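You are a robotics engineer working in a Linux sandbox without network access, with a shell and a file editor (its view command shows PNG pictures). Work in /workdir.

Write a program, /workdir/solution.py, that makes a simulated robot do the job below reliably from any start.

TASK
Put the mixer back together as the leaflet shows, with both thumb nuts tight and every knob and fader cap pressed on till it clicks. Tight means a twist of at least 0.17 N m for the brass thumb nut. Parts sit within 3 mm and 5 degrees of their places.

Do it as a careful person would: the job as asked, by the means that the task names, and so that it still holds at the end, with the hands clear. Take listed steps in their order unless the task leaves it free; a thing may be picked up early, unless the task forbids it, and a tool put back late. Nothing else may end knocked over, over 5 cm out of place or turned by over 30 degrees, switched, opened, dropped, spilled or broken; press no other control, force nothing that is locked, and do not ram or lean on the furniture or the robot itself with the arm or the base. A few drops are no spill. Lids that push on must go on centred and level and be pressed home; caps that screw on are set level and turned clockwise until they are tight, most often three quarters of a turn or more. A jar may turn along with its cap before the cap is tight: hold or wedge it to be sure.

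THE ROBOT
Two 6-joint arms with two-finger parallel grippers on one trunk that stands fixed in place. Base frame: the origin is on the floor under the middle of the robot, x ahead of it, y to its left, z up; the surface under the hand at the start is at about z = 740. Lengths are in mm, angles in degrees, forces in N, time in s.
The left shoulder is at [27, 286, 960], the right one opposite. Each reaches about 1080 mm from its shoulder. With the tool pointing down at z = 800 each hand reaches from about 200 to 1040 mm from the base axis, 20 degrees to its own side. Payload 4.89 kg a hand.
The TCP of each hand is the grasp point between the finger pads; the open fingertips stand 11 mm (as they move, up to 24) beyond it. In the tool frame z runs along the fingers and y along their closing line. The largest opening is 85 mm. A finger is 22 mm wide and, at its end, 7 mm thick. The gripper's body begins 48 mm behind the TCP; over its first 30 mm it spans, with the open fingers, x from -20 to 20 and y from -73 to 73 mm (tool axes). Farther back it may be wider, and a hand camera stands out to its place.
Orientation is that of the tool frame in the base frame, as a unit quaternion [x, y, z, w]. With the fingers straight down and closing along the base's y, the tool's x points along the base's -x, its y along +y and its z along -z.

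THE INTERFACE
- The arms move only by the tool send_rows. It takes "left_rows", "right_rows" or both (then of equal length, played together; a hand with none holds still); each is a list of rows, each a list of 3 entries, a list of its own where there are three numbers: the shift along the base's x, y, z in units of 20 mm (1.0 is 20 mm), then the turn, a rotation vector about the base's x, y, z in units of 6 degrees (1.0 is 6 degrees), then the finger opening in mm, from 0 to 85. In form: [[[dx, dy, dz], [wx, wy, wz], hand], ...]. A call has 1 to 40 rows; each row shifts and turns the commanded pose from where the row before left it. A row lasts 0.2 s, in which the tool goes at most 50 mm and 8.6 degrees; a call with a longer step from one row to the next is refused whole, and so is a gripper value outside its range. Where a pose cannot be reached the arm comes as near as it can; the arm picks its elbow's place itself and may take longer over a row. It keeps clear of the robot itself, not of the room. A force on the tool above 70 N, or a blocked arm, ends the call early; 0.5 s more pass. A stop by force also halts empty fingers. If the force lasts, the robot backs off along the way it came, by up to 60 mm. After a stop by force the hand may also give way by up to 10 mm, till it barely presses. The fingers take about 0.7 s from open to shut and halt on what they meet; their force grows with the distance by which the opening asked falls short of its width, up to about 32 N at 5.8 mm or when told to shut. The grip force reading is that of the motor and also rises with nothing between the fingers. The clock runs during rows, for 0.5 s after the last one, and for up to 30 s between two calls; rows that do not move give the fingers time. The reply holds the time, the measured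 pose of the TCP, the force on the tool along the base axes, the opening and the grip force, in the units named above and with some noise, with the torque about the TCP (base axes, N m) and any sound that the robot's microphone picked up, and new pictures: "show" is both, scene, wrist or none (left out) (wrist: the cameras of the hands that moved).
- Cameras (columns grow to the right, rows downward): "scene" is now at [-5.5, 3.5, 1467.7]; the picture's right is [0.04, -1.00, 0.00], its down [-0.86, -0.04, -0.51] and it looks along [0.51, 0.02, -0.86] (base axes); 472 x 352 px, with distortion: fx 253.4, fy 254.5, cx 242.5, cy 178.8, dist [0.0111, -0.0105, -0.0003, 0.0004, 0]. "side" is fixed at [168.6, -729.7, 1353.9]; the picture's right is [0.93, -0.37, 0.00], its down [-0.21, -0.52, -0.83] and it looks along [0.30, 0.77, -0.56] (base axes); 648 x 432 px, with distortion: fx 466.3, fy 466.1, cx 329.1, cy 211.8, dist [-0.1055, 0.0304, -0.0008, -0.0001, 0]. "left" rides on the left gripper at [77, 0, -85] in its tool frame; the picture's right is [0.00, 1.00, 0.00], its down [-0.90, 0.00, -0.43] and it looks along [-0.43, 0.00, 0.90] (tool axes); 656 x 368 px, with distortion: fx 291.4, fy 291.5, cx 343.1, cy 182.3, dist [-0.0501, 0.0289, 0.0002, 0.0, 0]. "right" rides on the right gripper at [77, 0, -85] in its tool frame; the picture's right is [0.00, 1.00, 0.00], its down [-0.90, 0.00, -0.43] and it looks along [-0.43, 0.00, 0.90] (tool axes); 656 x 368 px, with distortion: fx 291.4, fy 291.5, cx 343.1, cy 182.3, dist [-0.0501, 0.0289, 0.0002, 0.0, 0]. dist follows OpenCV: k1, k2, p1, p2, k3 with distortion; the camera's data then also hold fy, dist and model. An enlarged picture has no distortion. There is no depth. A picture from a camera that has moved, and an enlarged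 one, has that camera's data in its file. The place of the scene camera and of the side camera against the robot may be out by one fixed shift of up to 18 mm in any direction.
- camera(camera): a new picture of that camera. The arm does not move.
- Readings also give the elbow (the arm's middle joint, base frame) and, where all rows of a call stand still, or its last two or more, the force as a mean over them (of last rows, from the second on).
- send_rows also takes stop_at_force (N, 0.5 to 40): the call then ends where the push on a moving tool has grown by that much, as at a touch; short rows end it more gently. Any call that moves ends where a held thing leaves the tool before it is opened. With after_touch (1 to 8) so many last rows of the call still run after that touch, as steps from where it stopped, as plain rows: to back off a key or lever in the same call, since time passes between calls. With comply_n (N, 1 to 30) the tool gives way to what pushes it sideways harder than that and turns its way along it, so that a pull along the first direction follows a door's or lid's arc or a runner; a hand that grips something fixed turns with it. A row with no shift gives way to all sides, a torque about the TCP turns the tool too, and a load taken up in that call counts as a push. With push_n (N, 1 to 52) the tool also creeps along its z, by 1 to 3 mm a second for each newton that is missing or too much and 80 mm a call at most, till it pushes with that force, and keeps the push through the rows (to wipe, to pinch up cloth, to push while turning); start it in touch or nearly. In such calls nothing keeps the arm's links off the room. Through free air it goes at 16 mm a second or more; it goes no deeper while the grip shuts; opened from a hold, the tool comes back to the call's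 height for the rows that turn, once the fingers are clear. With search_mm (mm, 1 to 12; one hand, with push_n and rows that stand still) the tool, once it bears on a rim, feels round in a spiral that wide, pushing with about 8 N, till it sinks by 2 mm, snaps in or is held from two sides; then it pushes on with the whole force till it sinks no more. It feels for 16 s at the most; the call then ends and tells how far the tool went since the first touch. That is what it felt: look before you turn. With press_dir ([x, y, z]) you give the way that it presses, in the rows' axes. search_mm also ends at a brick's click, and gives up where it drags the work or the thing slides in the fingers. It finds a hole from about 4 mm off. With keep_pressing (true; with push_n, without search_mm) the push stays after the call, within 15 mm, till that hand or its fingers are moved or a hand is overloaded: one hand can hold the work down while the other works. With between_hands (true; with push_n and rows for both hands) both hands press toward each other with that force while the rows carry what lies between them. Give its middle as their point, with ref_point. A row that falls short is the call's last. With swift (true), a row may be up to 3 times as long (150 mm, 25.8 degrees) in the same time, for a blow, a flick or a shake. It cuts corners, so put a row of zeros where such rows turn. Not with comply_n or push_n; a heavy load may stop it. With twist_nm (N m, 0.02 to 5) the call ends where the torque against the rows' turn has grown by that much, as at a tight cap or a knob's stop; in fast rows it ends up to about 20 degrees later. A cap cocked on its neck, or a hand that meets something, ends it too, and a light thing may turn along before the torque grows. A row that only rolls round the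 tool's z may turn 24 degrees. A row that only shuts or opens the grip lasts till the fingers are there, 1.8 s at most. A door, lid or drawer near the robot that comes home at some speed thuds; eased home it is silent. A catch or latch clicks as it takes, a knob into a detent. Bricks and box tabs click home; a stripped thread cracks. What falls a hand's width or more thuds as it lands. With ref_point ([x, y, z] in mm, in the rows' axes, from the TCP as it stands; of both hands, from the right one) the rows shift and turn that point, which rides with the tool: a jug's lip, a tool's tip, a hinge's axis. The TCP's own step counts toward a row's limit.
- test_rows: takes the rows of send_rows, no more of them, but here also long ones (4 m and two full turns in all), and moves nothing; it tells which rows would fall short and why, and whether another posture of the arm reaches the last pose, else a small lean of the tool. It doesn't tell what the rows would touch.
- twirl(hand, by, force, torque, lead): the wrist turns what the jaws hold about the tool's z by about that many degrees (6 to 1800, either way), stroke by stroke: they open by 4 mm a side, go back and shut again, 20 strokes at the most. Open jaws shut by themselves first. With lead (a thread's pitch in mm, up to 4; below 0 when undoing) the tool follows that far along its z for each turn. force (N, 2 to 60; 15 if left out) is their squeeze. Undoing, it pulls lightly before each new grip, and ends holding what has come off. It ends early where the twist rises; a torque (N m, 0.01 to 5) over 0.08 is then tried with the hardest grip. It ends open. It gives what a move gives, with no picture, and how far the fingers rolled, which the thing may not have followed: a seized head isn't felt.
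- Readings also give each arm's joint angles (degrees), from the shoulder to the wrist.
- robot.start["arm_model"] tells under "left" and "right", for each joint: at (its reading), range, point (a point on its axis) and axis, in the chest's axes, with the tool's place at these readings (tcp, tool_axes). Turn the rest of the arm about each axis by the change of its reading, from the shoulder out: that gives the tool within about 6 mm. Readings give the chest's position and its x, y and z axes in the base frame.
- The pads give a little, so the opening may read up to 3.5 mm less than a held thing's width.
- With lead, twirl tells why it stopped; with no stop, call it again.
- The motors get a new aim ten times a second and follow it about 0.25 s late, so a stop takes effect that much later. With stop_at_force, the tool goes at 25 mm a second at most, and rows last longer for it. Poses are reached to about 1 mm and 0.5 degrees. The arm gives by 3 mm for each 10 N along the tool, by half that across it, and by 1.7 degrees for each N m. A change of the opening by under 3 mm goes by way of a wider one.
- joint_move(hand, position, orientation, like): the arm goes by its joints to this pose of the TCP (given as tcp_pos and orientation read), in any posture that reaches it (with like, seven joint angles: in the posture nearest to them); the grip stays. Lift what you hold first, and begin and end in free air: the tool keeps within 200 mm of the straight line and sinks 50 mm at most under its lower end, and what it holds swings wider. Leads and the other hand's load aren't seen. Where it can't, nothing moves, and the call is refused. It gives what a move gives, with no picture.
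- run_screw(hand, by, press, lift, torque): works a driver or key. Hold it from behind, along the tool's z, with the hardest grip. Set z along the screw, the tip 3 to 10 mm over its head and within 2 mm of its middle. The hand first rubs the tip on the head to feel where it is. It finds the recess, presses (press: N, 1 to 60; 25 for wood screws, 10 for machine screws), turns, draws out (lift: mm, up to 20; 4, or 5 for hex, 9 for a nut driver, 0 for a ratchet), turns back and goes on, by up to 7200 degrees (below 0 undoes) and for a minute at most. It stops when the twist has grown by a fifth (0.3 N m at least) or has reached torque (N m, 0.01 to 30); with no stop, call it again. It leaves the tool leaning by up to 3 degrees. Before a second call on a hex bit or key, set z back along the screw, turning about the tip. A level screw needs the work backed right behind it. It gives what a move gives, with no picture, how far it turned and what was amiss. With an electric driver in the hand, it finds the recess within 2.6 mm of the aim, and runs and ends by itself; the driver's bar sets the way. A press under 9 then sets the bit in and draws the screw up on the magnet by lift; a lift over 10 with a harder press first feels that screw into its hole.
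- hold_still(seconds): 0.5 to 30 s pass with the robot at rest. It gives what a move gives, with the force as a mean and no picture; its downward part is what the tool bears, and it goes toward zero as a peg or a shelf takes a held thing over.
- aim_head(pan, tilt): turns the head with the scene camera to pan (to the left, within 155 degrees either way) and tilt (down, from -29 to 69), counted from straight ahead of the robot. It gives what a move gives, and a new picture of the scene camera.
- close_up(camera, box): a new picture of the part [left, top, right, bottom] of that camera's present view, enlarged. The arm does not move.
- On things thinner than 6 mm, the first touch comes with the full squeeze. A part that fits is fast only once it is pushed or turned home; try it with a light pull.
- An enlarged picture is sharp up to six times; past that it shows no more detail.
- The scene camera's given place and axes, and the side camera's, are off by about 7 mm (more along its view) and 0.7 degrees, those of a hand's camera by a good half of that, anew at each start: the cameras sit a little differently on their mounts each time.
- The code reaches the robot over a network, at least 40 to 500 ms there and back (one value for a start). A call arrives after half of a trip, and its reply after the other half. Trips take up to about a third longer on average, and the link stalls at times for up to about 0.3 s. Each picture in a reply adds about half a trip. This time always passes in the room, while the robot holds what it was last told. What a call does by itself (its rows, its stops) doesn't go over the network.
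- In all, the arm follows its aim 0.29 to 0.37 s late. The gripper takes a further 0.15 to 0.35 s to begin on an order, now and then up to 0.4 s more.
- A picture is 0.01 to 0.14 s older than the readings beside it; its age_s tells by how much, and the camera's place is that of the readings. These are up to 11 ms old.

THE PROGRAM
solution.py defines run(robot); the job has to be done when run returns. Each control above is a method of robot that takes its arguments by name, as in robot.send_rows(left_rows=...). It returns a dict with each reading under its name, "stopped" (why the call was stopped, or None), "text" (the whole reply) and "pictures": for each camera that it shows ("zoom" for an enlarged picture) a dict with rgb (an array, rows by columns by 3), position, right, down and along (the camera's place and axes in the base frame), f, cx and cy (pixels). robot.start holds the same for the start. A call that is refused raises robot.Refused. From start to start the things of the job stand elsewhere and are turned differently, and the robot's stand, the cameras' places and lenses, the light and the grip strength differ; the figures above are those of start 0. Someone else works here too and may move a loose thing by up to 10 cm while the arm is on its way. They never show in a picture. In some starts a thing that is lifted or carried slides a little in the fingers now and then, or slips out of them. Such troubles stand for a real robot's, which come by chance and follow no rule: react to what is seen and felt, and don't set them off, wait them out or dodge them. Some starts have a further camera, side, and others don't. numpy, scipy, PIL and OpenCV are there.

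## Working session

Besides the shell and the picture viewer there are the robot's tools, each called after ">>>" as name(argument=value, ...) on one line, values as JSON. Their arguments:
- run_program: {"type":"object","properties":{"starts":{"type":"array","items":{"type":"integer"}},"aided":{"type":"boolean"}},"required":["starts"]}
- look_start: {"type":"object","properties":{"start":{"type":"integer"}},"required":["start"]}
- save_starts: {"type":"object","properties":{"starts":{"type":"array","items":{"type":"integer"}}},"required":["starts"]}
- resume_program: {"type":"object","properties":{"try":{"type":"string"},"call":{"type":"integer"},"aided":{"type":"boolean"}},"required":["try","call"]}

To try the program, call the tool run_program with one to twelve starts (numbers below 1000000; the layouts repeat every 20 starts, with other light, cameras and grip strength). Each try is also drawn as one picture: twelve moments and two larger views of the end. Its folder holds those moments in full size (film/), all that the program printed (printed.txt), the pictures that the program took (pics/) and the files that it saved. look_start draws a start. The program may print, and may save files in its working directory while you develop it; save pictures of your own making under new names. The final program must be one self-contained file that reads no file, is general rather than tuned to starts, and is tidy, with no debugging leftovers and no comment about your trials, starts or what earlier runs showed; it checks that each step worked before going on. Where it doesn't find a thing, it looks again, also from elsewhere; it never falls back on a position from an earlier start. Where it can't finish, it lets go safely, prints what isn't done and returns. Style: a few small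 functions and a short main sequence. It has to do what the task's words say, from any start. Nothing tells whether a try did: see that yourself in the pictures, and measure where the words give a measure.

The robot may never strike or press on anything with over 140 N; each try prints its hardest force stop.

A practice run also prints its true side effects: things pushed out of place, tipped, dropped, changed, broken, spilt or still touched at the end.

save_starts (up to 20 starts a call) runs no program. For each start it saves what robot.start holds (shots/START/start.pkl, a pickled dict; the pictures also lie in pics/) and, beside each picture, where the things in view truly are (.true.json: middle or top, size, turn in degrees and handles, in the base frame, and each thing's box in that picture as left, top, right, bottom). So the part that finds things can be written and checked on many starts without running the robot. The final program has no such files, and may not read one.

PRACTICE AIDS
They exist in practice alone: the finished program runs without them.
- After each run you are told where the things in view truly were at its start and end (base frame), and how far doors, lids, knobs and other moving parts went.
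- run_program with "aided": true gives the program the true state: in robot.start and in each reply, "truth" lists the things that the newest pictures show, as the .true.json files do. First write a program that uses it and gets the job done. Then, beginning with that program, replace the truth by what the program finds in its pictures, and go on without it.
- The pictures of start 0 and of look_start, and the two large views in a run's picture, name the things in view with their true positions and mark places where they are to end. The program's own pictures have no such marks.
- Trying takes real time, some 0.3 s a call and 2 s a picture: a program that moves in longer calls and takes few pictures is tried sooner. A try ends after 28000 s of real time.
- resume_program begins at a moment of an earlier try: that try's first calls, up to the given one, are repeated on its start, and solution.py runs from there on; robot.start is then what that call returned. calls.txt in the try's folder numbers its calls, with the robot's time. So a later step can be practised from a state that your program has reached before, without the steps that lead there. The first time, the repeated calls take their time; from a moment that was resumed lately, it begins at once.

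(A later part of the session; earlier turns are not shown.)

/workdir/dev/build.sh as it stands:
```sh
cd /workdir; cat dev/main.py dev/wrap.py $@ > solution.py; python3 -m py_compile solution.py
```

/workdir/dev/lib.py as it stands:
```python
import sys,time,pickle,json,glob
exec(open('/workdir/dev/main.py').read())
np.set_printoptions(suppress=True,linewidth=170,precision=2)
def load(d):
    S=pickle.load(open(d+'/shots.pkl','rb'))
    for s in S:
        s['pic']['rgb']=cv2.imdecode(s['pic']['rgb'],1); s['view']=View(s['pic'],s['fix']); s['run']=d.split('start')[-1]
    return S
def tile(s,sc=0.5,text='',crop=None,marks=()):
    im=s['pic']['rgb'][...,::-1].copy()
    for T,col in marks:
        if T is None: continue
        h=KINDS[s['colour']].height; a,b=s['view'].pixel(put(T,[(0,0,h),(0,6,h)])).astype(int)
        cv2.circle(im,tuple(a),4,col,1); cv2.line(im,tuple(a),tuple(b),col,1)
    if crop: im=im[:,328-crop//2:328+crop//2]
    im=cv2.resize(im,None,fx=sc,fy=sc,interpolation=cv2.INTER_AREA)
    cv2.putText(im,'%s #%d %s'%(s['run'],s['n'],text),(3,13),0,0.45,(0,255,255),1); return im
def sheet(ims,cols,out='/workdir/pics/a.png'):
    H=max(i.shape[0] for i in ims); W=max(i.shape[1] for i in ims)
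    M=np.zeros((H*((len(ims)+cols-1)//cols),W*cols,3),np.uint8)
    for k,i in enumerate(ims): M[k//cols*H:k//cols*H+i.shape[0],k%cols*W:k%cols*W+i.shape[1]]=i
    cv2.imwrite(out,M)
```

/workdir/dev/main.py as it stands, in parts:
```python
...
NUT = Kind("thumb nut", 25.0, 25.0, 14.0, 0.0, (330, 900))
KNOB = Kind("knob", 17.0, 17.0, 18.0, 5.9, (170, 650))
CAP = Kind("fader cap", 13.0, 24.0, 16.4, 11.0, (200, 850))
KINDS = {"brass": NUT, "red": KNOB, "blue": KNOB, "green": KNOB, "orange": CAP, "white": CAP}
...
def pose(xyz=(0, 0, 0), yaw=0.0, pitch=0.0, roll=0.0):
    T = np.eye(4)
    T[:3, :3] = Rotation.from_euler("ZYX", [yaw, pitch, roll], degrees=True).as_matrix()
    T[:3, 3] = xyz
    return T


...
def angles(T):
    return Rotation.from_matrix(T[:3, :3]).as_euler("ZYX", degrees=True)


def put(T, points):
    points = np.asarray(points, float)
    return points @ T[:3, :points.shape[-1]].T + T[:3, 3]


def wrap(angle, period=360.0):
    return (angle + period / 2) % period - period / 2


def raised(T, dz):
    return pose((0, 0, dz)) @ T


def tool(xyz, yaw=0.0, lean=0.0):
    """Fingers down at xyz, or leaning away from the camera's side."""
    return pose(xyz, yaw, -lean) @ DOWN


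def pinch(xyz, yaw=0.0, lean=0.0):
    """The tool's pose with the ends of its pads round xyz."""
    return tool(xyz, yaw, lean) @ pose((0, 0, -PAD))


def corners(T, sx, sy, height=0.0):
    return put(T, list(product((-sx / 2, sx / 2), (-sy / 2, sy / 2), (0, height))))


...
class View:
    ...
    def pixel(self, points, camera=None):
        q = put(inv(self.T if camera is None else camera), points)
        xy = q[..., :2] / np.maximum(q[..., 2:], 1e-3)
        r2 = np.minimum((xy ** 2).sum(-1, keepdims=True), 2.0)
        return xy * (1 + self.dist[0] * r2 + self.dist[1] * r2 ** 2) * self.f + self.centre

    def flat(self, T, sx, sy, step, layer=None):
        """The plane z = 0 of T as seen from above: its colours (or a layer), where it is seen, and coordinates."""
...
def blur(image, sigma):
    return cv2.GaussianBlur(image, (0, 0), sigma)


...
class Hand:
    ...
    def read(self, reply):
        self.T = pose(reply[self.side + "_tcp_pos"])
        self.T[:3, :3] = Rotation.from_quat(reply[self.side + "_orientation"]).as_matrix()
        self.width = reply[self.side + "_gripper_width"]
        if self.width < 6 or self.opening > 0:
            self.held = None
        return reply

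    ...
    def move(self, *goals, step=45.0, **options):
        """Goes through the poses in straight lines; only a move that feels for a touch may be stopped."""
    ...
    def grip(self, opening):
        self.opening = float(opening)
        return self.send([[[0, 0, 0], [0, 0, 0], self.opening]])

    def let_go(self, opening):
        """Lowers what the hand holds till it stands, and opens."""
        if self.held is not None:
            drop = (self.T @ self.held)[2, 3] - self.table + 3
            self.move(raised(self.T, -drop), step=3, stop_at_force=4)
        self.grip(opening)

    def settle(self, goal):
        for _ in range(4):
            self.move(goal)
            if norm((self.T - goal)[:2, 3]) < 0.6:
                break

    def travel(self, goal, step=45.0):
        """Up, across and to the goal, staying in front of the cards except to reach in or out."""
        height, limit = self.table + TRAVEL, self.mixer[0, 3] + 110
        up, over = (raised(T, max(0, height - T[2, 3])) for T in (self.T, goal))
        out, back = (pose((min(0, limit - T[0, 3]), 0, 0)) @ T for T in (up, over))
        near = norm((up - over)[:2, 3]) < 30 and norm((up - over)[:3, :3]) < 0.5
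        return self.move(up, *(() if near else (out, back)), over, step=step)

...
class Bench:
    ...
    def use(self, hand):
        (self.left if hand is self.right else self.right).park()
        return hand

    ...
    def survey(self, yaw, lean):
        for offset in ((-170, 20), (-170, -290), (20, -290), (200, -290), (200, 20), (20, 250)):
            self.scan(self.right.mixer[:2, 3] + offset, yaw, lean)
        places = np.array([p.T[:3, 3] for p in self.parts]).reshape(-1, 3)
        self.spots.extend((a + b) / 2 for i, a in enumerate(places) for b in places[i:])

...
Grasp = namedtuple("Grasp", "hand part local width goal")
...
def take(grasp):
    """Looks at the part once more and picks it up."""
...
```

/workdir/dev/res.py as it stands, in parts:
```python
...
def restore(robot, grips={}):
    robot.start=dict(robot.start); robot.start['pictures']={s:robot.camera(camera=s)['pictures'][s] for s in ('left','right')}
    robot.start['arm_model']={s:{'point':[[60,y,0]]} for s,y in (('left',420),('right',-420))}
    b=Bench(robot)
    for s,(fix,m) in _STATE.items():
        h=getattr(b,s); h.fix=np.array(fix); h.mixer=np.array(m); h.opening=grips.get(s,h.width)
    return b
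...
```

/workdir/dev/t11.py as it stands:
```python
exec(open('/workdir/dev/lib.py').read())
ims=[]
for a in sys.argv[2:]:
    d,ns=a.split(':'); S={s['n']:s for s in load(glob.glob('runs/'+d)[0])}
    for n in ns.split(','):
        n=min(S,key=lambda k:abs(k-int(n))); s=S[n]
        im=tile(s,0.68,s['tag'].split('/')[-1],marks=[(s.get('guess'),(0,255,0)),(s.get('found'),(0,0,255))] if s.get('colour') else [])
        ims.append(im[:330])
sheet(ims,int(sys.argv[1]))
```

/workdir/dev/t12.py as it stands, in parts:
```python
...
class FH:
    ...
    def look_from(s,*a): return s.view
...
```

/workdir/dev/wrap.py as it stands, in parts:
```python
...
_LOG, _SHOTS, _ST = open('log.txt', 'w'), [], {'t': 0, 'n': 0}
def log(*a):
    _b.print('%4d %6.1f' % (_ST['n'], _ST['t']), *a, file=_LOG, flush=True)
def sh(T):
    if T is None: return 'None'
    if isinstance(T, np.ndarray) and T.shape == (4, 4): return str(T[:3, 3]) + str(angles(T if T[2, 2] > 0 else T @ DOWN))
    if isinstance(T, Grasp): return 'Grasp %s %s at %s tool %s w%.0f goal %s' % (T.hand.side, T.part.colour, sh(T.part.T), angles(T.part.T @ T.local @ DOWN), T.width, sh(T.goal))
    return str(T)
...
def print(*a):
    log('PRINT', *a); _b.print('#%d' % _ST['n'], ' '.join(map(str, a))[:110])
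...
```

View /workdir/pics/a.png

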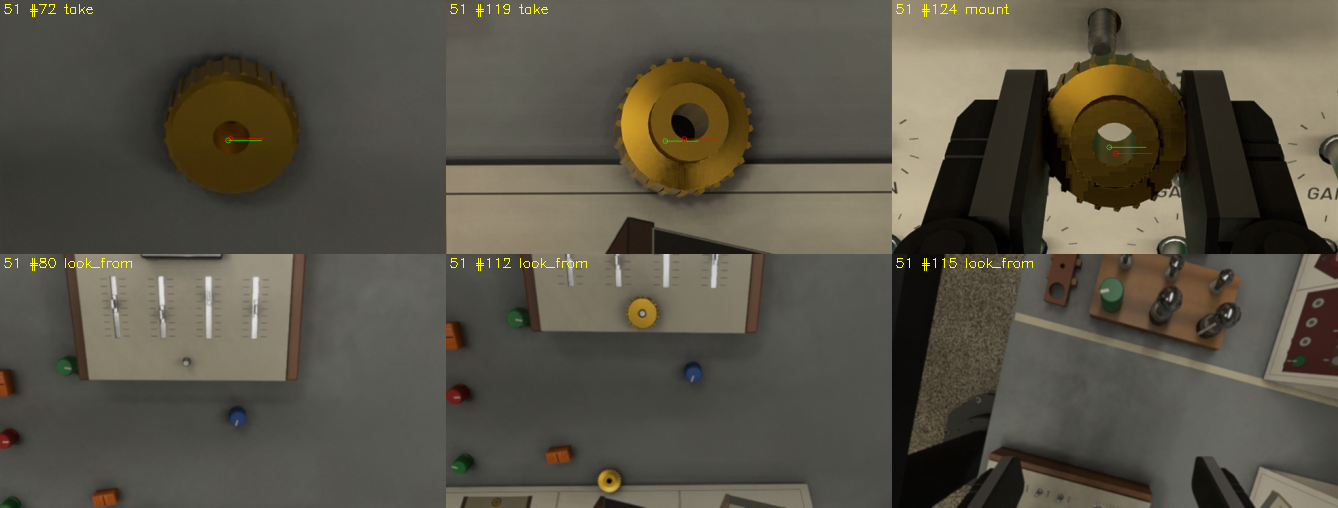

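```bash
cd /workdir; awk '($1>=234 && $1<=245) || ($1>=283 && $1<=347) || ($1>=400 && $1<=416) || $1>=482' runs/015_start37/log.txt | grep -v "'take', 'move'" | head -62 | cut -c1-190; python3 dev/t11.py 3 015_start37:243,289,298,307,324,333,338,350,355
```

```text
 235  777.2 measure [ 642.6 -269.3  739.3][158.9   0.    0. ] blue off [-0.6 -0.5  0. ][-0.6  0.   0. ]
 238  784.0 take None w 17.7 held [-1.5  0.  28.9][107.8  -0.1   0.2]
 239  787.2     ['travel', 'move'] {} [569.9, -189.9, 843.7] F [-1.1, -0.4, 0.6] w 0.2 stopped in row 13 (right hand): the held thing left the tool; the commanded pose is now the measured on
 239  787.2 PRINT The blue knob: stopped in row 13 (right hand): the held thing left the tool; the commanded pose is now the measured one
 243  793.0 scan (array([ 570.4, -191. ]),) 10 br0 re0 bl2 gr4 or2 wh2 449
 243  793.0 plan Grasp right blue at [307.7  25.6 739.3][-173.1    0.     0. ] tool [6.9 0.  0. ] w17 goal [517.6  78.3 786.3][-90.1   0.   -0. ] 
 245  800.5 measure [307.5  26.1 739.3][-173.7    0.     0. ] blue off [ 0.1 -0.4  0. ][-0.5  0.   0. ]
 284  870.5 scan (array([674.1,  79.4]), 0, -15) 9 br0 re0 bl1 gr4 or2 wh2 863
 287  878.3 scan (array([494.1, 309.4]), 0, -15) 9 br0 re0 bl1 gr4 or2 wh2 863
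 287  878.3 plan Grasp right blue at [ 730.4 -208.7  739.3][4.2 0.  0. ] tool [58.2 -0.   0. ] w17 goal [517.5   2.3 786.3][-90.1   0.   -0. ] 
 289  886.1 measure [ 730.6 -213.   739.3][3.5 0.  0. ] blue off [-0.1 -4.3  0. ][-0.7  0.   0. ]
 292  892.6 PRINT The blue knob: the fingers did not close on the part
 296  899.7 scan (array([ 731.5, -213.5]),) 9 br0 re0 bl1 gr4 or2 wh2 942
 296  899.7 plan Grasp right blue at [ 739.2 -211.   739.3][-0.2  0.   0. ] tool [47.8 -0.   0. ] w17 goal [517.5   2.3 786.3][-90.1   0.   -0. ] 
 298  907.2 measure [ 732.9 -213.4  739.3][1.3 0.  0. ] blue off [-6.2 -2.4  0. ][1.6 0.  0. ]
 301  913.7 PRINT The blue knob: the fingers did not close on the part
 305  920.3 scan (array([ 732.8, -214.1]),) 9 br0 re0 bl1 gr4 or2 wh2 1032
 305  920.3 plan Grasp right blue at [ 741.  -206.9  739.3][-179.8    0.     0. ] tool [-53.8  -0.    0. ] w17 goal [517.5   2.3 786.3][-90.1   0.   -0. ] 
 307  927.9 measure [ 735.3 -207.6  739.3][-177.8    0.     0. ] blue off [5.8 0.7 0. ][2. 0. 0.]
 310  934.6 PRINT The blue knob: the fingers did not close on the part
 314  941.4 scan (array([ 735.4, -207.6]),) 9 br0 re0 bl1 gr4 or2 wh2 1112
 314  941.4 plan Grasp right blue at [ 741.3 -211.1  739.3][1.1 0.  0. ] tool [43.1 -0.   0. ] w17 goal [517.5   2.3 786.3][-90.1   0.   -0. ] 
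 316  948.9 measure [ 735.3 -214.2  739.3][1.3 0.  0. ] blue off [-6.1 -3.   0. ][0.2 0.  0. ]
 319  955.5 PRINT The blue knob: the fingers did not close on the part
 323  962.4 scan (array([ 734.8, -214.8]),) 9 br0 re0 bl1 gr4 or2 wh2 1183
 323  962.4 plan Grasp right blue at [ 743.2 -209.4  739.3][-179.7    0.     0. ] tool [-77.7  -0.    0. ] w17 goal [517.5   2.3 786.3][-90.1   0.   -0. ] 
 325  970.8 measure [ 743.6 -203.9  739.3][-177.8    0.     0. ] blue off [-0.4 -5.4  0. ][2. 0. 0.]
 327  975.8 PRINT The blue knob: the fingers met something on their way down
 331  983.0 scan (array([ 742.2, -204.2]),) 9 br0 re0 bl1 gr4 or2 wh2 1261
 331  983.0 plan Grasp right blue at [ 748.6 -210.6  739.3][7. 0. 0.] tool [25. -0.  0.] w17 goal [517.5   2.3 786.3][-90.1   0.   -0. ] 
 333  990.5 measure [ 750.6 -210.7  739.3][6.6 0.  0. ] blue off [ 2.  -0.4  0. ][-0.4  0.   0. ]
 336  997.2 take None w 18.3 held [ 0.1  0.  28.6][18.3  0.1  0.1]
 338 1003.1 measure [516.6   4.2 817.8][-72.    0.   -0.4] blue off [-2.2  0.9  0. ][18.2  0.   0. ]
 343 1009.6     ['press_on', 'move'] {'stop_at_force': 10} [517.0, 0.4, 826.9] F [0.3, -1.5, 2.1] w 18.3 stopped in row 7 (right hand): the force on the tool changed by as much as was asked;
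 344 1022.5     ['mount', 'press_on'] {'push_n': 15, 'search_mm': 4} [518.9, -7.2, 814.7] F [0.6, -1.2, 1.5] w 18.3 stopped in row 1 (right hand): it sank and bears again, or is held from tw
 345 1024.5     ['press_on', 'move'] {'stop_at_force': 25} [519.0, -7.1, 814.6] F [-1.4, -3.6, 23.1] w 18.3  
 345 1024.5 PRINT The blue knob: the part does not click on
 345 1024.5 free_spot [ 730.4 -208.7  739.3][6.6 0.  0. ] 
 401 1152.9 measure [ 732.  -213.   739.3][24.1  0.   0. ] blue off [-0.  -4.6  0. ][3.1 0.  0. ]
 404 1159.4 take None w 18.0 held [ 1.8  0.  25.7][0.3 0.4 0. ]
 406 1165.7 measure [512.5   5.6 821.4][-87.7   0.3  -0.1] blue off [-5.2 -2.3  0. ][2.6 0.  0. ]
 408 1169.4     ['press_on', 'move'] {'stop_at_force': 10} [518.9, -4.2, 813.0] F [-3.0, -0.1, 2.3] w 18.0  
 409 1171.4     ['press_on', 'move'] {'stop_at_force': 25} [519.0, -4.0, 811.3] F [-9.2, -7.7, 23.8] w 18.0  
 409 1171.4 PRINT The blue knob: the part does not click on
 409 1171.4 free_spot [ 730.4 -208.7  739.3][24.1  0.   0. ] 
 410 1176.3     ['travel', 'move'] {} [621.9, -205.3, 837.2] F [-0.8, 0.1, 0.6] w 0.0 stopped in row 21 (right hand): the held thing left the tool; the commanded pose is now the measured one
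 410 1176.3 PRINT Gave up on the blue knob at (57, 43.5): stopped in row 21 (right hand): the held thing left the tool; the commanded pose is now the measured one
 410 1176.3 plan Grasp right green at [ 649.7 -211.   739.3][165.5   0.    0. ] tool [-74.5  -0.    0. ] w17 goal [484.7 116.4 786.3][-90.1   0.   -0. ] 
 412 1181.7 measure [ 650.2 -211.1  739.3][165.3   0.    0. ] green off [-0.5 -0.   0. ][-0.2  0.   0. ]
 415 1188.3 take None w 17.4 held [-0.2  0.  28.5][120.   -0.1   0.3]
 484 1318.8 measure [408.1 114.1 786.3][90.5 -0.   0. ] white off [-2.3  1.1 -0. ][0.6 0.  0. ]
 484 1318.8 confirm None 
 484 1318.8 fit_part None =========== white [-57. -65.]
 484 1318.8 plan Grasp right orange at [ 498.7 -122.2  739.3][94.2  0.   0. ] tool [ 4.2 -0.   0. ] w13 goal [401.4  78.5 786.3][89.9 -0.   0. ] 
 486 1321.6 measure [ 499.2 -122.1  739.3][94.1  0.   0. ] orange off [ 0.  -0.5  0. ][-0.1  0.   0. ]
 489 1328.2 take None w 13.1 held [-0.3  0.  28.1][-90.1  -0.   -0.1]
 490 1332.5 Traceback (most recent call last):
  File "solution.py", line 928, in run
    ~~~~~~~~~~~~~~~~~~~~~~~~~~~~~~~~~~~~~^^^^^^^^^^^^^^^
  File "solution.py", line 865, in run
    assemble(bench, undone)
    ~~~~~~~~^^^^^^^^^^^^^^^
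```

View /workdir/pics/a.png

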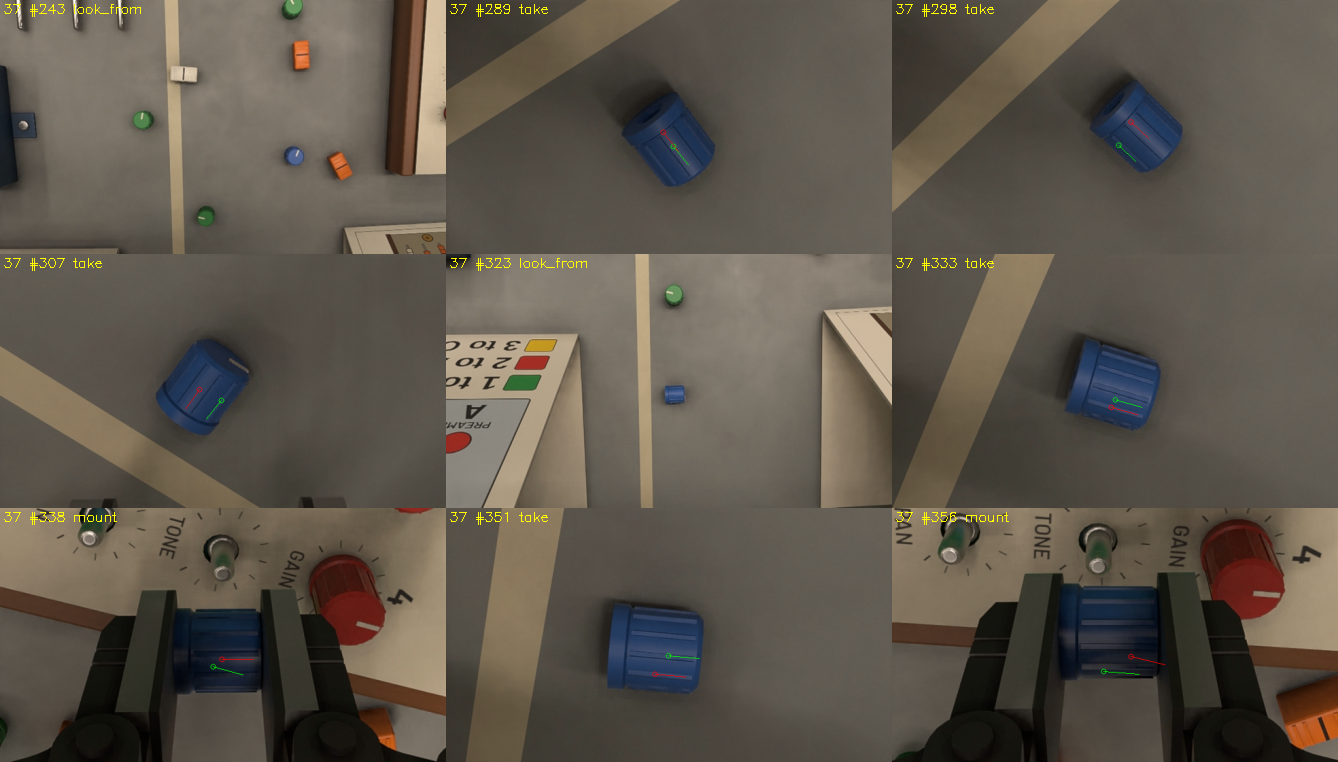

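```bash
cd /workdir; cat dev/res.py; grep -n "scan\|plan " runs/015_start36/log.txt | head -8 | cut -c1-150; python3 - <<'EOF'
exec(open('/workdir/dev/lib.py').read())
ims=[]
for d in ['015_start36','015_start40','015_start44','015_start46']:
    S=[s for s in load('runs/'+d) if s.get('colour') in('white','orange') and 'take' in s['tag']]
    for s in S[:3]: ims.append(tile(s,0.8,crop=400)[:290])
sheet(ims,4)
EOF
```

```text
# usage: res.py RUN CALL body.py -> builds solution.py with a restore(robot) that gives a Bench as of that call
import sys,pickle,subprocess
S=pickle.load(open('runs/%s/shots.pkl'%sys.argv[1],'rb')); n=int(sys.argv[2]); st={}
for s in S:
    if s['n']<=n+3 and s['mixer'] is not None: st[s['side']]=(s['fix'].tolist(),s['mixer'].tolist())
open('dev/_x.py','w').write('''
_STATE=%r
def restore(robot, grips={}):
    robot.start=dict(robot.start); robot.start['pictures']={s:robot.camera(camera=s)['pictures'][s] for s in ('left','right')}
    robot.start['arm_model']={s:{'point':[[60,y,0]]} for s,y in (('left',420),('right',-420))}
    b=Bench(robot)
    for s,(fix,m) in _STATE.items():
        h=getattr(b,s); h.fix=np.array(fix); h.mixer=np.array(m); h.opening=grips.get(s,h.width)
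    return b
'''%st+open(sys.argv[3]).read())
subprocess.run('sh dev/build.sh dev/_x.py',shell=True)
12:  55  124.3 scan (array([353.6, 130. ]), 0, -15) 3 br0 re2 bl1 gr0 or0 wh0 0
13:  58  131.6 scan (array([ 353.6, -180. ]), 0, -15) 8 br0 re3 bl3 gr2 or0 wh0 0
14:  61  139.2 scan (array([ 543.6, -180. ]), 0, -15) 15 br1 re4 bl3 gr3 or2 wh2 0
15:  64  146.3 scan (array([ 723.6, -180. ]), 0, -15) 18 br2 re4 bl4 gr4 or2 wh2 121
16:  67  154.4 scan (array([723.6, 130. ]), 0, -15) 18 br2 re4 bl4 gr4 or2 wh2 358
17:  70  161.0 scan (array([543.6, 360. ]), 0, -15) 18 br2 re4 bl4 gr4 or2 wh2 396
18:  70  161.0 plan Grasp right brass at [595.6 -49.  739.6][0. 0. 0.] tool [ 0. -0.  0.] w25 goal [413.1 110.3 786.6][0. 0. 0.] 
34:  87  361.1 plan Grasp right brass at [ 647.1 -262.3  739.6][0. 0. 0.] tool [ 0. -0.  0.] w25 goal [634.1 109.8 786.6][0. 0. 0.] 
```

View /workdir/pics/a.png

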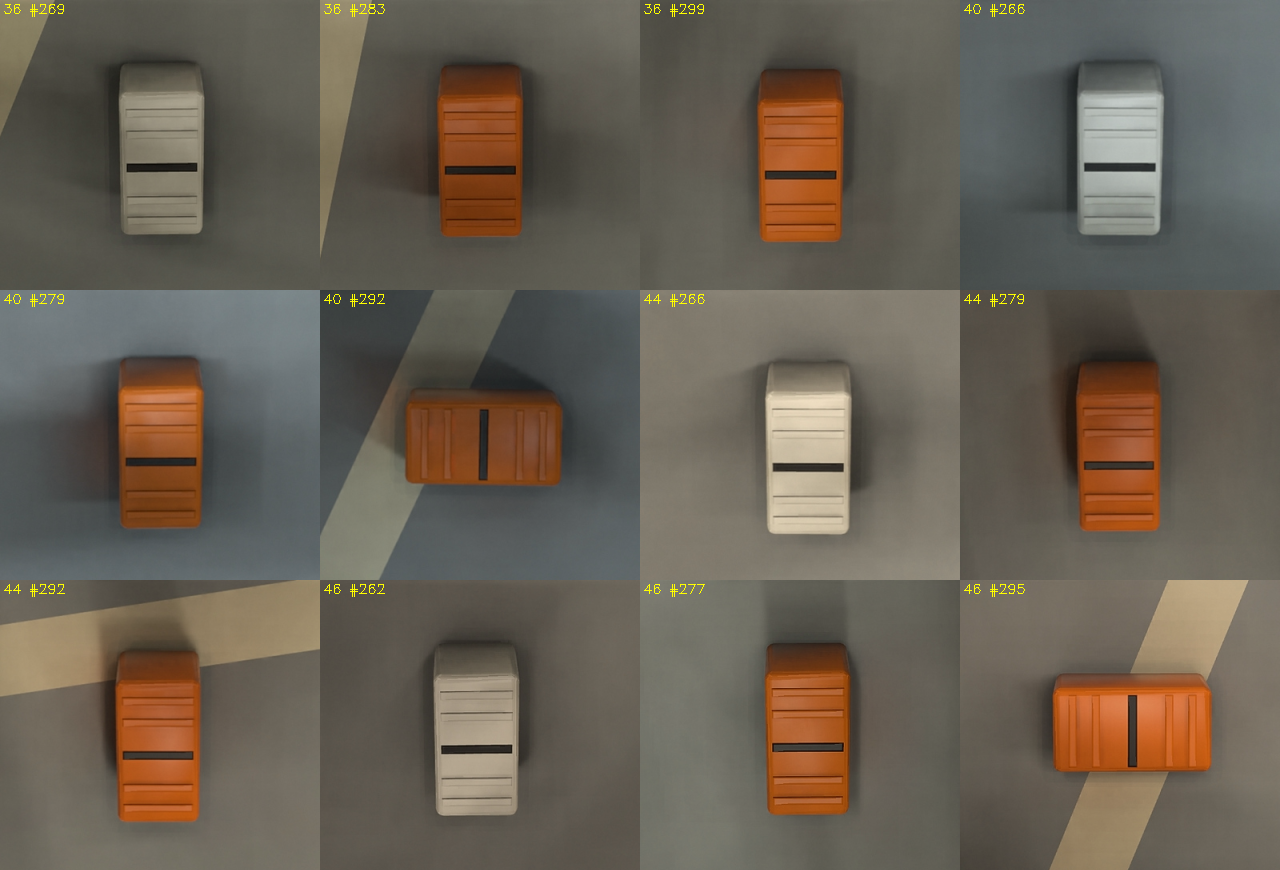

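```bash
cd /workdir; cat > dev/e1.py <<'EOF'
def photos(hand, xyz, colour, note):
    for yaw in (-90, -30, 30, 90):
        hand.look_from(pose(xyz), (60, 60), 190, yaw, 15)
        _SHOTS[-1].update(colour=colour, note=note, at=np.array(xyz))
def tip(hand, xy, ahead, width, yaw=-90):
    # ahead: distance from xy to the face that becomes the floor
    u = put(pose(yaw=yaw), (-1, 0, 0))
    p = np.r_[xy, hand.table + 11] + u * (ahead - 7)
    T = tool(p, yaw, -60) @ pose((0, 0, -23.5))
    hand.opening = width + 12
    hand.travel(T); hand.move(raised(T, 30)); hand.settle(raised(T, 20)); hand.move(T, step=5, stop_at_force=8)
    hand.grip(0); log('tip w', hand.width, sh(hand.T), sh(T))
    hand.move(raised(T, 40), step=10)
    P = tool(np.r_[p[:2], hand.table + 7], yaw, 30) @ pose((0, 0, -23.5))
    hand.move(raised(P, 40), step=10); hand.settle(raised(P, 12)); hand.move(raised(P, -1), step=3, stop_at_force=4)
    log('place w', hand.width, sh(hand.T), sh(P))
    hand.grip(width + 12)
    return p[:2] - u[:2] * 0, u
def experiment(robot):
    b = restore(robot); b.survey(0, -15); hand = b.use(b.right)
    for p in b.parts: log(p.colour, sh(p.T))
    spot = np.array([505.0, -160.0])
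    log('clear', sorted(round(norm(p.T[:2, 3] - spot)) for p in b.parts)[:4])
    for colour, yaw0, steps in (('red', 0, ((8.7, 17), (9, 17), (8.7, 17), (9, 17))), ('brass', 0, ((12.5, 25), (7, 25), (12.5, 25), (7, 25))),
                                ('white', 90, ((6.5, 24), (8.2, 24), (6.5, 24), (8.2, 24))), ('orange', 0, ((12, 13), (8.2, 13), (12, 13), (8.2, 13)))):
        part = min((p for p in b.parts if p.colour == colour), key=lambda p: norm(p.T[:2, 3] - spot))
        home = part.T.copy(); turn = min((t for t in range(0, 360, 90) if abs(wrap(angles(home)[0] + t)) < 91 and abs(wrap(yaw0 + t)) < 91), key=lambda t: abs(wrap(angles(home)[0] + t)))
        g = Grasp(hand, part, pinch((0, 0, 13), turn), part.kind.width if turn % 180 == 0 else part.kind.length, None)
        g = g._replace(width=part.kind.length if turn % 180 == 0 else part.kind.width)
        try:
            take(g); G = pose((*spot, hand.table), yaw0); hand.travel(G @ inv(hand.held)); hand.move(raised(G, 12) @ inv(hand.held)); hand.let_go(g.width + 12)
            xy = spot.copy(); h = part.kind.height / 2
            photos(hand, (*xy, hand.table + 8), colour, 0)
            for k, (ahead, width) in enumerate(steps):
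                p, u = tip(hand, xy, ahead, width)
                xy = p + u[:2] * (11 - h); h = ahead
                photos(hand, (*xy, hand.table + 8), colour, k + 1)
            part.T = pose((*xy, hand.table), yaw0); take(g); hand.travel(home @ inv(hand.held)); hand.move(raised(home, 12) @ inv(hand.held)); hand.let_go(g.width + 12)
        except Stuck as e:
            print(colour, e); hand.let_go(50); spot = spot + (0, -60)
EOF
python3 dev/res.py 015_start36 52 dev/e1.py; sed -n 50,54p runs/015_start36/calls.txt; python3 dev/t12.py runs/015_start36
```

```text
50 110.1 s close_up
51 114.5 s send_rows
52 118.0 s send_rows
53 123.1 s send_rows
54 124.3 s send_rows
```

View /workdir/pics/a.png

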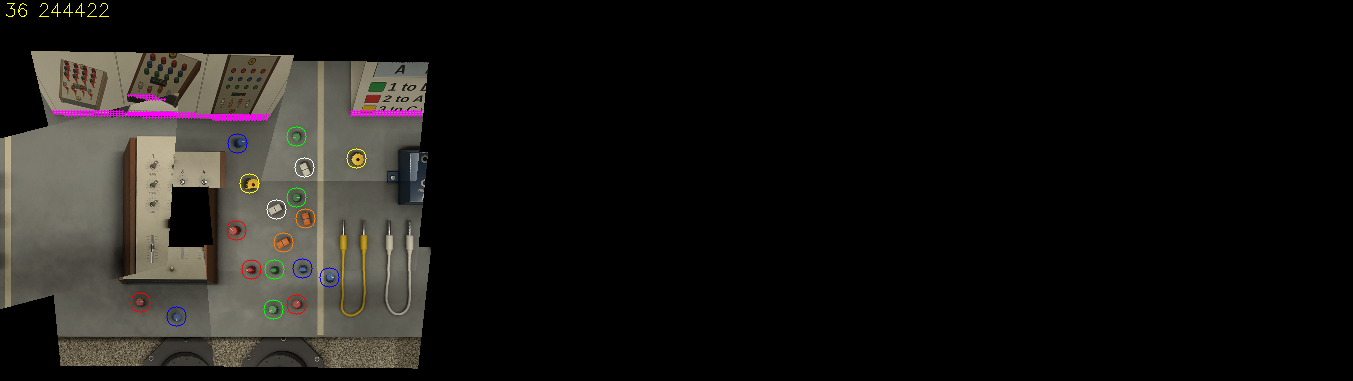

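```bash
cd /workdir; sed -i 's/spot = np.array(\[505.0, -160.0\])/spot = np.array([482.0, -196.0])/; s/spot = spot + (0, -60)/spot = spot + (100, -5)/' dev/e1.py; python3 dev/res.py 015_start36 52 dev/e1.py
```

```text
(no output)
```

>>> resume_program(try="015_start36", call=52)

```text
start 36: the program ran to its end; ended at 1226 s after 540 calls; force stops 0; side effects: none; picture: runs/016_start36/film.png
truly, at the start (base frame, mm): open mixer middle [525.0, 110.0, 770.0], turned -90.0 degrees; mixer faceplate middle [495.0, 344.0, 751.0], turned -94.0 degrees; brass thumb nut middle [647.0, -262.0, 747.0], turned -2.0 degrees; brass thumb nut middle [595.0, -49.0, 747.0], turned -167.0 degrees; red mixer knob middle [359.0, 170.0, 749.0], turned -166.0 degrees; red mixer knob middle [503.0, -22.0, 749.0], turned -46.0 degrees; red mixer knob middle [425.0, -53.0, 749.0], turned -41.0 degrees; red mixer knob middle [355.0, -144.0, 749.0], turned -125.0 degrees; blue mixer knob middle [330.0, 98.0, 749.0], turned 76.0 degrees; blue mixer knob middle [408.0, -209.0, 749.0], turned 156.0 degrees; blue mixer knob middle [426.0, -156.0, 749.0], turned -1.0 degrees; blue mixer knob middle [677.0, -25.0, 749.0], turned -167.0 degrees; green mixer knob middle [568.0, -143.0, 749.0], turned 177.0 degrees; green mixer knob middle [690.0, -143.0, 749.0], turned 2.0 degrees; green mixer knob middle [424.0, -99.0, 749.0], turned 2.0 degrees; green mixer knob middle [345.0, -97.0, 749.0], turned 42.0 degrees
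truly, at the end (base frame, mm): open mixer middle [525.0, 110.0, 770.0], turned -90.0 degrees; mixer faceplate middle [525.0, 110.0, 795.0], turned -90.0 degrees; brass thumb nut middle [647.0, -262.0, 747.0], turned 0.0 degrees; brass thumb nut middle [595.0, -49.0, 747.0], turned -167.0 degrees; red mixer knob middle [359.0, 170.0, 749.0], turned -166.0 degrees; red mixer knob middle [503.0, -22.0, 749.0], turned -46.0 degrees; red mixer knob middle [425.0, -53.0, 749.0], turned -41.0 degrees; red mixer knob middle [356.0, -142.0, 749.0], turned -125.0 degrees; blue mixer knob middle [330.0, 98.0, 749.0], turned 76.0 degrees; blue mixer knob middle [408.0, -209.0, 749.0], turned 156.0 degrees; blue mixer knob middle [426.0, -156.0, 749.0], turned -1.0 degrees; blue mixer knob middle [677.0, -25.0, 749.0], turned -167.0 degrees; green mixer knob middle [568.0, -143.0, 749.0], turned 177.0 degrees; green mixer knob middle [690.0, -143.0, 749.0], turned 2.0 degrees; green mixer knob middle [424.0, -99.0, 749.0], turned 2.0 degrees; green mixer knob middle [345.0, -97.0, 749.0], turned 42.0 degrees
```

```bash
cd /workdir; grep -E "tip w|place w|PRINT" runs/016_start36/log.txt | cut -c1-140 | head -12; python3 - <<'EOF'
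exec(open('/workdir/dev/lib.py').read())
S=[s for s in load('runs/016_start36') if 'note' in s]
ims=[]
for c in ('red','brass','white','orange'):
  for s in S:
    if s['colour']==c and s['note'] in (0,1,2) :
        v=s['view']; u=v.pixel(s['at']).astype(int); im=s['pic']['rgb'][...,::-1]; r=int(20*v.f/190)
        t=cv2.getRectSubPix(np.ascontiguousarray(im),(2*r,2*r),tuple(u.astype(float))); ims.append(cv2.resize(t,(200,200),interpolation=cv2.INTER_AREA))
sheet(ims,8)
EOF
```

```text
  47  234.6 tip w 17.0 [ 482.7 -215.5  762.7][-90.2  60.    0.2] [ 482.  -214.7  762.4][-90.  60.   0.]
  53  245.9 place w 17.0 [ 483.1 -181.5  768.9][-90.2 -30.    0.2] [ 482.  -182.6  767. ][-90. -30.  -0.]
  72  285.1 tip w 16.6 [ 484.8 -210.   762.4][-90.3  59.5  -0.6] [ 482.  -210.7  762.4][-90.  60.   0.]
  77  295.2 place w 16.6 [ 481.2 -177.8  767.5][-90.3 -30.2   0.1] [ 482.  -178.6  767. ][-90. -30.  -0.]
  98  334.7 tip w 16.5 [ 483.  -206.1  761.6][-89.5  60.    0.4] [ 482.  -206.7  762.4][-90.  60.   0.]
 102  343.6 place w 16.5 [ 482.2 -173.4  768.2][-89.9 -29.7  -0.2] [ 482.  -174.6  767. ][-90. -30.  -0.]
 123  384.0 tip w 16.8 [ 481.9 -203.   763. ][-89.9  60.   -0.1] [ 482.  -202.7  762.4][-90.  60.   0.]
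 129  395.6 place w 16.8 [ 482.1 -171.9  766.9][-89.8 -30.   -0. ] [ 482.  -170.6  767. ][-90. -30.  -0.]
 179  497.0 tip w 23.5 [ 482.6 -211.2  763.4][-90.   59.9  -0.2] [ 482.  -210.9  762.4][-90.  60.   0.]
 186  509.8 place w 23.5 [ 482.6 -177.6  767.1][-89.8 -29.7  -0.3] [ 482.  -178.8  767. ][-90. -30.  -0.]
 207  551.2 tip w 23.6 [ 482.8 -205.   762.2][-90.7  59.6  -0.7] [ 482.  -206.9  762.4][-90.  60.   0.]
 212  561.3 place w 23.6 [ 482.9 -175.7  767.1][-90.1 -30.2   0.4] [ 482.  -174.8  767. ][-90. -30.  -0.]
```

View /workdir/pics/a.png

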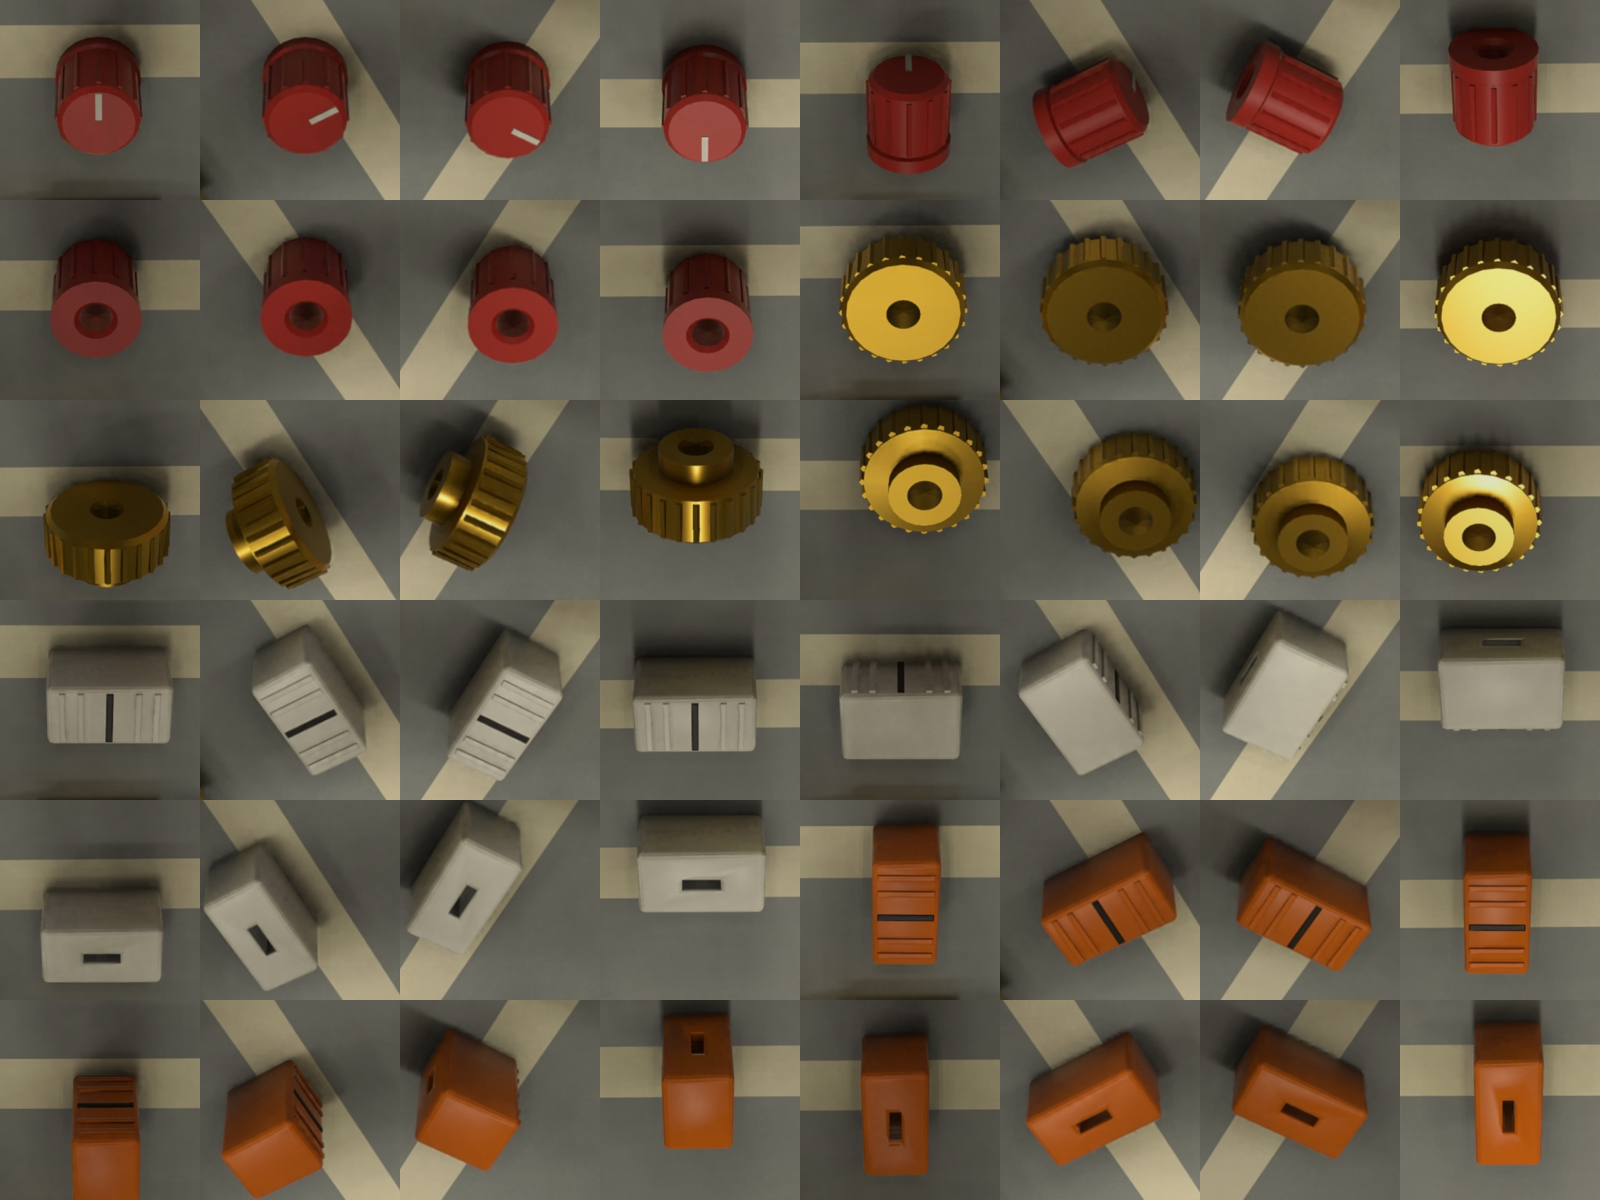

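```bash
cd /workdir; cat > dev/study.py <<'EOF'
def circle(radius):
    turns = np.radians(np.arange(0, 360, 10))
    return radius * np.c_[np.cos(turns), np.sin(turns)]


def oblong(sx, sy, y=0.0):
    return corners(pose((0, y, 0)), sx, sy)[::2, :2]


SHAPES = {NUT: (((circle(6.6), 0, 5), (circle(12.2), 5.5, 14)), circle(3), circle(3), ((0, 0), (180, 0), (90, 0), (45, 0))),
          KNOB: (((circle(8.5), 0, 3), (circle(7.9), 3, 18)), circle(4.2), oblong(1.2, 5.9, 3.9), ((0, 0), (180, 0), (90, 0))),
          CAP: (((oblong(13, 24), 0, 16),), oblong(2, 7.5), oblong(11, 1.2), ((0, 0), (180, 0), (90, 0), (0, 90)))}


def level(outline, z):
    return np.c_[outline, np.full(len(outline), z)]


def edges(image, faint):
    """The direction of the edges at each point, as a doubled angle, fading out where they are faint."""
    dy, dx = np.gradient(blur(image, 1.2), axis=(0, 1))
    doubled = np.atleast_3d((dx + 1j * dy) ** 2).sum(-1)
    doubled /= abs(doubled) + faint ** 2
    return np.dstack([doubled.real, doubled.imag]).astype(np.float32)


def draw(kind, T, eye, step):
    """A sketch of a part at T as it shows on the plane z = 0 from the eye."""
    layers, foot, top, _ = SHAPES[kind]
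    height, faces = put(inv(T), eye)[2], []
    for outline, low, high in layers[::1 if height > 0 else -1]:
        faces += [np.r_[level(outline, low), level(outline, high)], level(outline, np.clip(height, low, high))]
    faces.append(level(top, kind.height) if height > 0 else level(foot, 0))
    image = np.zeros((2 * round(22 / step) + 1,) * 2, np.float32)
    for shade, face in enumerate(faces, 1):
        points = put(T, face)
        points = eye[:2] + (points[:, :2] - eye[:2]) * eye[2] / (eye[2] - points[:, 2:])
        cv2.fillConvexPoly(image, cv2.convexHull(np.int32((points + 22) / step * 16)), shade, shift=4)
    return image


def resting(kind, rotation):
    """A part's pose, turned so, with its middle over the origin and its lowest point at z = 0."""
    T = rotation @ pose((0, 0, -kind.height / 2))
    return raised(T, -min(put(T, level(outline, z))[:, 2].min() for outline, *ends in SHAPES[kind][0] for z in ends))


def match_part(views, kind, floor, debug=None):
    """The resting pose near the floor's origin at which a part's edges fit the pictures best, and how well."""
    step, spread, plane = 0.4, 16, raised(floor, 9)
    size = 2 * (spread + 22)
    fields = [edges(np.log(view.flat(plane, size, size, step, blur(view.rgb, 1))[0] + 10), 0.02) for view in views]
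    best = (floor, 0.0)
    for (pitch, roll), yaw in product(SHAPES[kind][3], range(0, 360, 10)):
        T, score = resting(kind, pose(yaw=yaw, pitch=pitch, roll=roll)), 0
        for view, field in zip(views, fields):
            sketch = edges(draw(kind, raised(T, -9), put(inv(plane), view.T[:3, 3]), step), 0.1)
            score += cv2.matchTemplate(field, sketch, cv2.TM_CCORR) / norm(sketch, axis=-1).sum() / len(views)
        y, x = np.array(np.unravel_index(score.argmax(), score.shape)) * step - spread
        if debug is not None: debug.append((score.max(), pitch, roll, yaw))
        best = max(best, (floor @ pose((x, y, 0)) @ T, score.max()), key=itemgetter(1))
    return best
EOF
cat > dev/t18.py <<'EOF'
exec(open('/workdir/dev/lib.py').read())
if 'match_part' not in globals(): exec(open('/workdir/dev/study.py').read())
S=[s for s in load('runs/016_start36') if 'note' in s]; ims=[]
for i in range(0,len(S),4):
    G=S[i:i+4]; k=KINDS[G[0]['colour']]; D=[]; t=time.time()
    floor=pose((*G[0]['at'][:2],G[0]['at'][2]-8))
    T,sc=match_part([s['view'] for s in G],k,floor,D)
    D.sort(reverse=True); b=D[0]
    alt=next(d for d in D if d[1:3]!=b[1:3] or (d[1:3]!=(0,0) and d[1:3]!=(180,0) and abs(wrap(d[3]-b[3]))>40))
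    print(G[0]['colour'],G[0]['note'],'%.2f'%sc,b[1:],'alt %.2f'%alt[0],alt[1:],put(T,(0,0,k.height/2))-floor[:3,3],round(time.time()-t,1))
    if G[0]['note']==1:
      for s in G:
        v=s['view']; P=pose((*put(T,(0,0,k.height/2))[:2],floor[2,3]+9)); im=v.flat(P,44,44,0.2)[0].clip(0,255).astype(np.uint8)[...,::-1].copy()
        d=draw(k,inv(P)@T,put(inv(P),v.T[:3,3]),0.2); im[cv2.Canny((d*40).astype(np.uint8),20,40)>0]=(0,255,0); ims.append(im)
sheet(ims,6)
EOF
python3 dev/t18.py
```

```text
red 0 0.77 (0, 0, 0) alt 0.45 (180, 0, 350) [-0.8  1.2  9. ] 1.6
red 1 0.64 (90, 0, 90) alt 0.52 (90, 0, 270) [ 1.6 -2.8  8.5] 1.5
red 2 0.77 (180, 0, 350) alt 0.69 (0, 0, 40) [-1.2  2.   9. ] 1.6
red 3 0.66 (90, 0, 270) alt 0.54 (90, 0, 90) [ 0.4 -0.4  8.5] 1.6
red 4 0.77 (0, 0, 0) alt 0.46 (180, 0, 350) [ 0. -6.  9.] 1.6
brass 0 0.70 (0, 0, 350) alt 0.43 (45, 0, 150) [0.  0.4 7. ] 2.2
brass 1 0.55 (90, 0, 90) alt 0.48 (0, 0, 350) [ 0.8 -7.6 12.2] 2.1
brass 2 0.77 (180, 0, 340) alt 0.42 (0, 0, 350) [4.8 5.2 7. ] 2.0
brass 3 0.58 (90, 0, 270) alt 0.49 (0, 0, 350) [ 0.8 -6.  12.2] 2.1
brass 4 0.72 (0, 0, 350) alt 0.45 (45, 0, 190) [-1.2  4.8  7. ] 2.1
white 0 0.64 (0, 0, 270) alt 0.55 (90, 0, 90) [1.2 1.6 8.2] 2.1
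white 1 0.60 (90, 0, 90) alt 0.54 (90, 0, 270) [-0.4 -3.2  6.5] 2.1
white 2 0.69 (180, 0, 270) alt 0.58 (90, 0, 90) [-0.4 -8.8  7.8] 2.1
white 3 0.56 (90, 0, 270) alt 0.51 (90, 0, 90) [-0.4 -6.8  6.5] 2.0
white 4 0.64 (0, 0, 270) alt 0.58 (90, 0, 270) [-2.4 -8.4  8.2] 2.1
orange 0 0.77 (0, 0, 180) alt 0.66 (180, 0, 180) [0.8 1.2 8.2] 2.1
orange 1 0.71 (0, 90, 180) alt 0.63 (0, 90, 0) [ 0.8 -7.2 12. ] 1.8
orange 2 0.79 (180, 0, 180) alt 0.59 (0, 0, 180) [-1.2 -1.2  7.8] 1.8
orange 3 0.72 (0, 90, 0) alt 0.66 (0, 90, 180) [ 1.2 -4.8 12. ] 1.8
orange 4 0.82 (0, 0, 180) alt 0.69 (180, 0, 180) [0.8 5.2 8.2] 1.9
```

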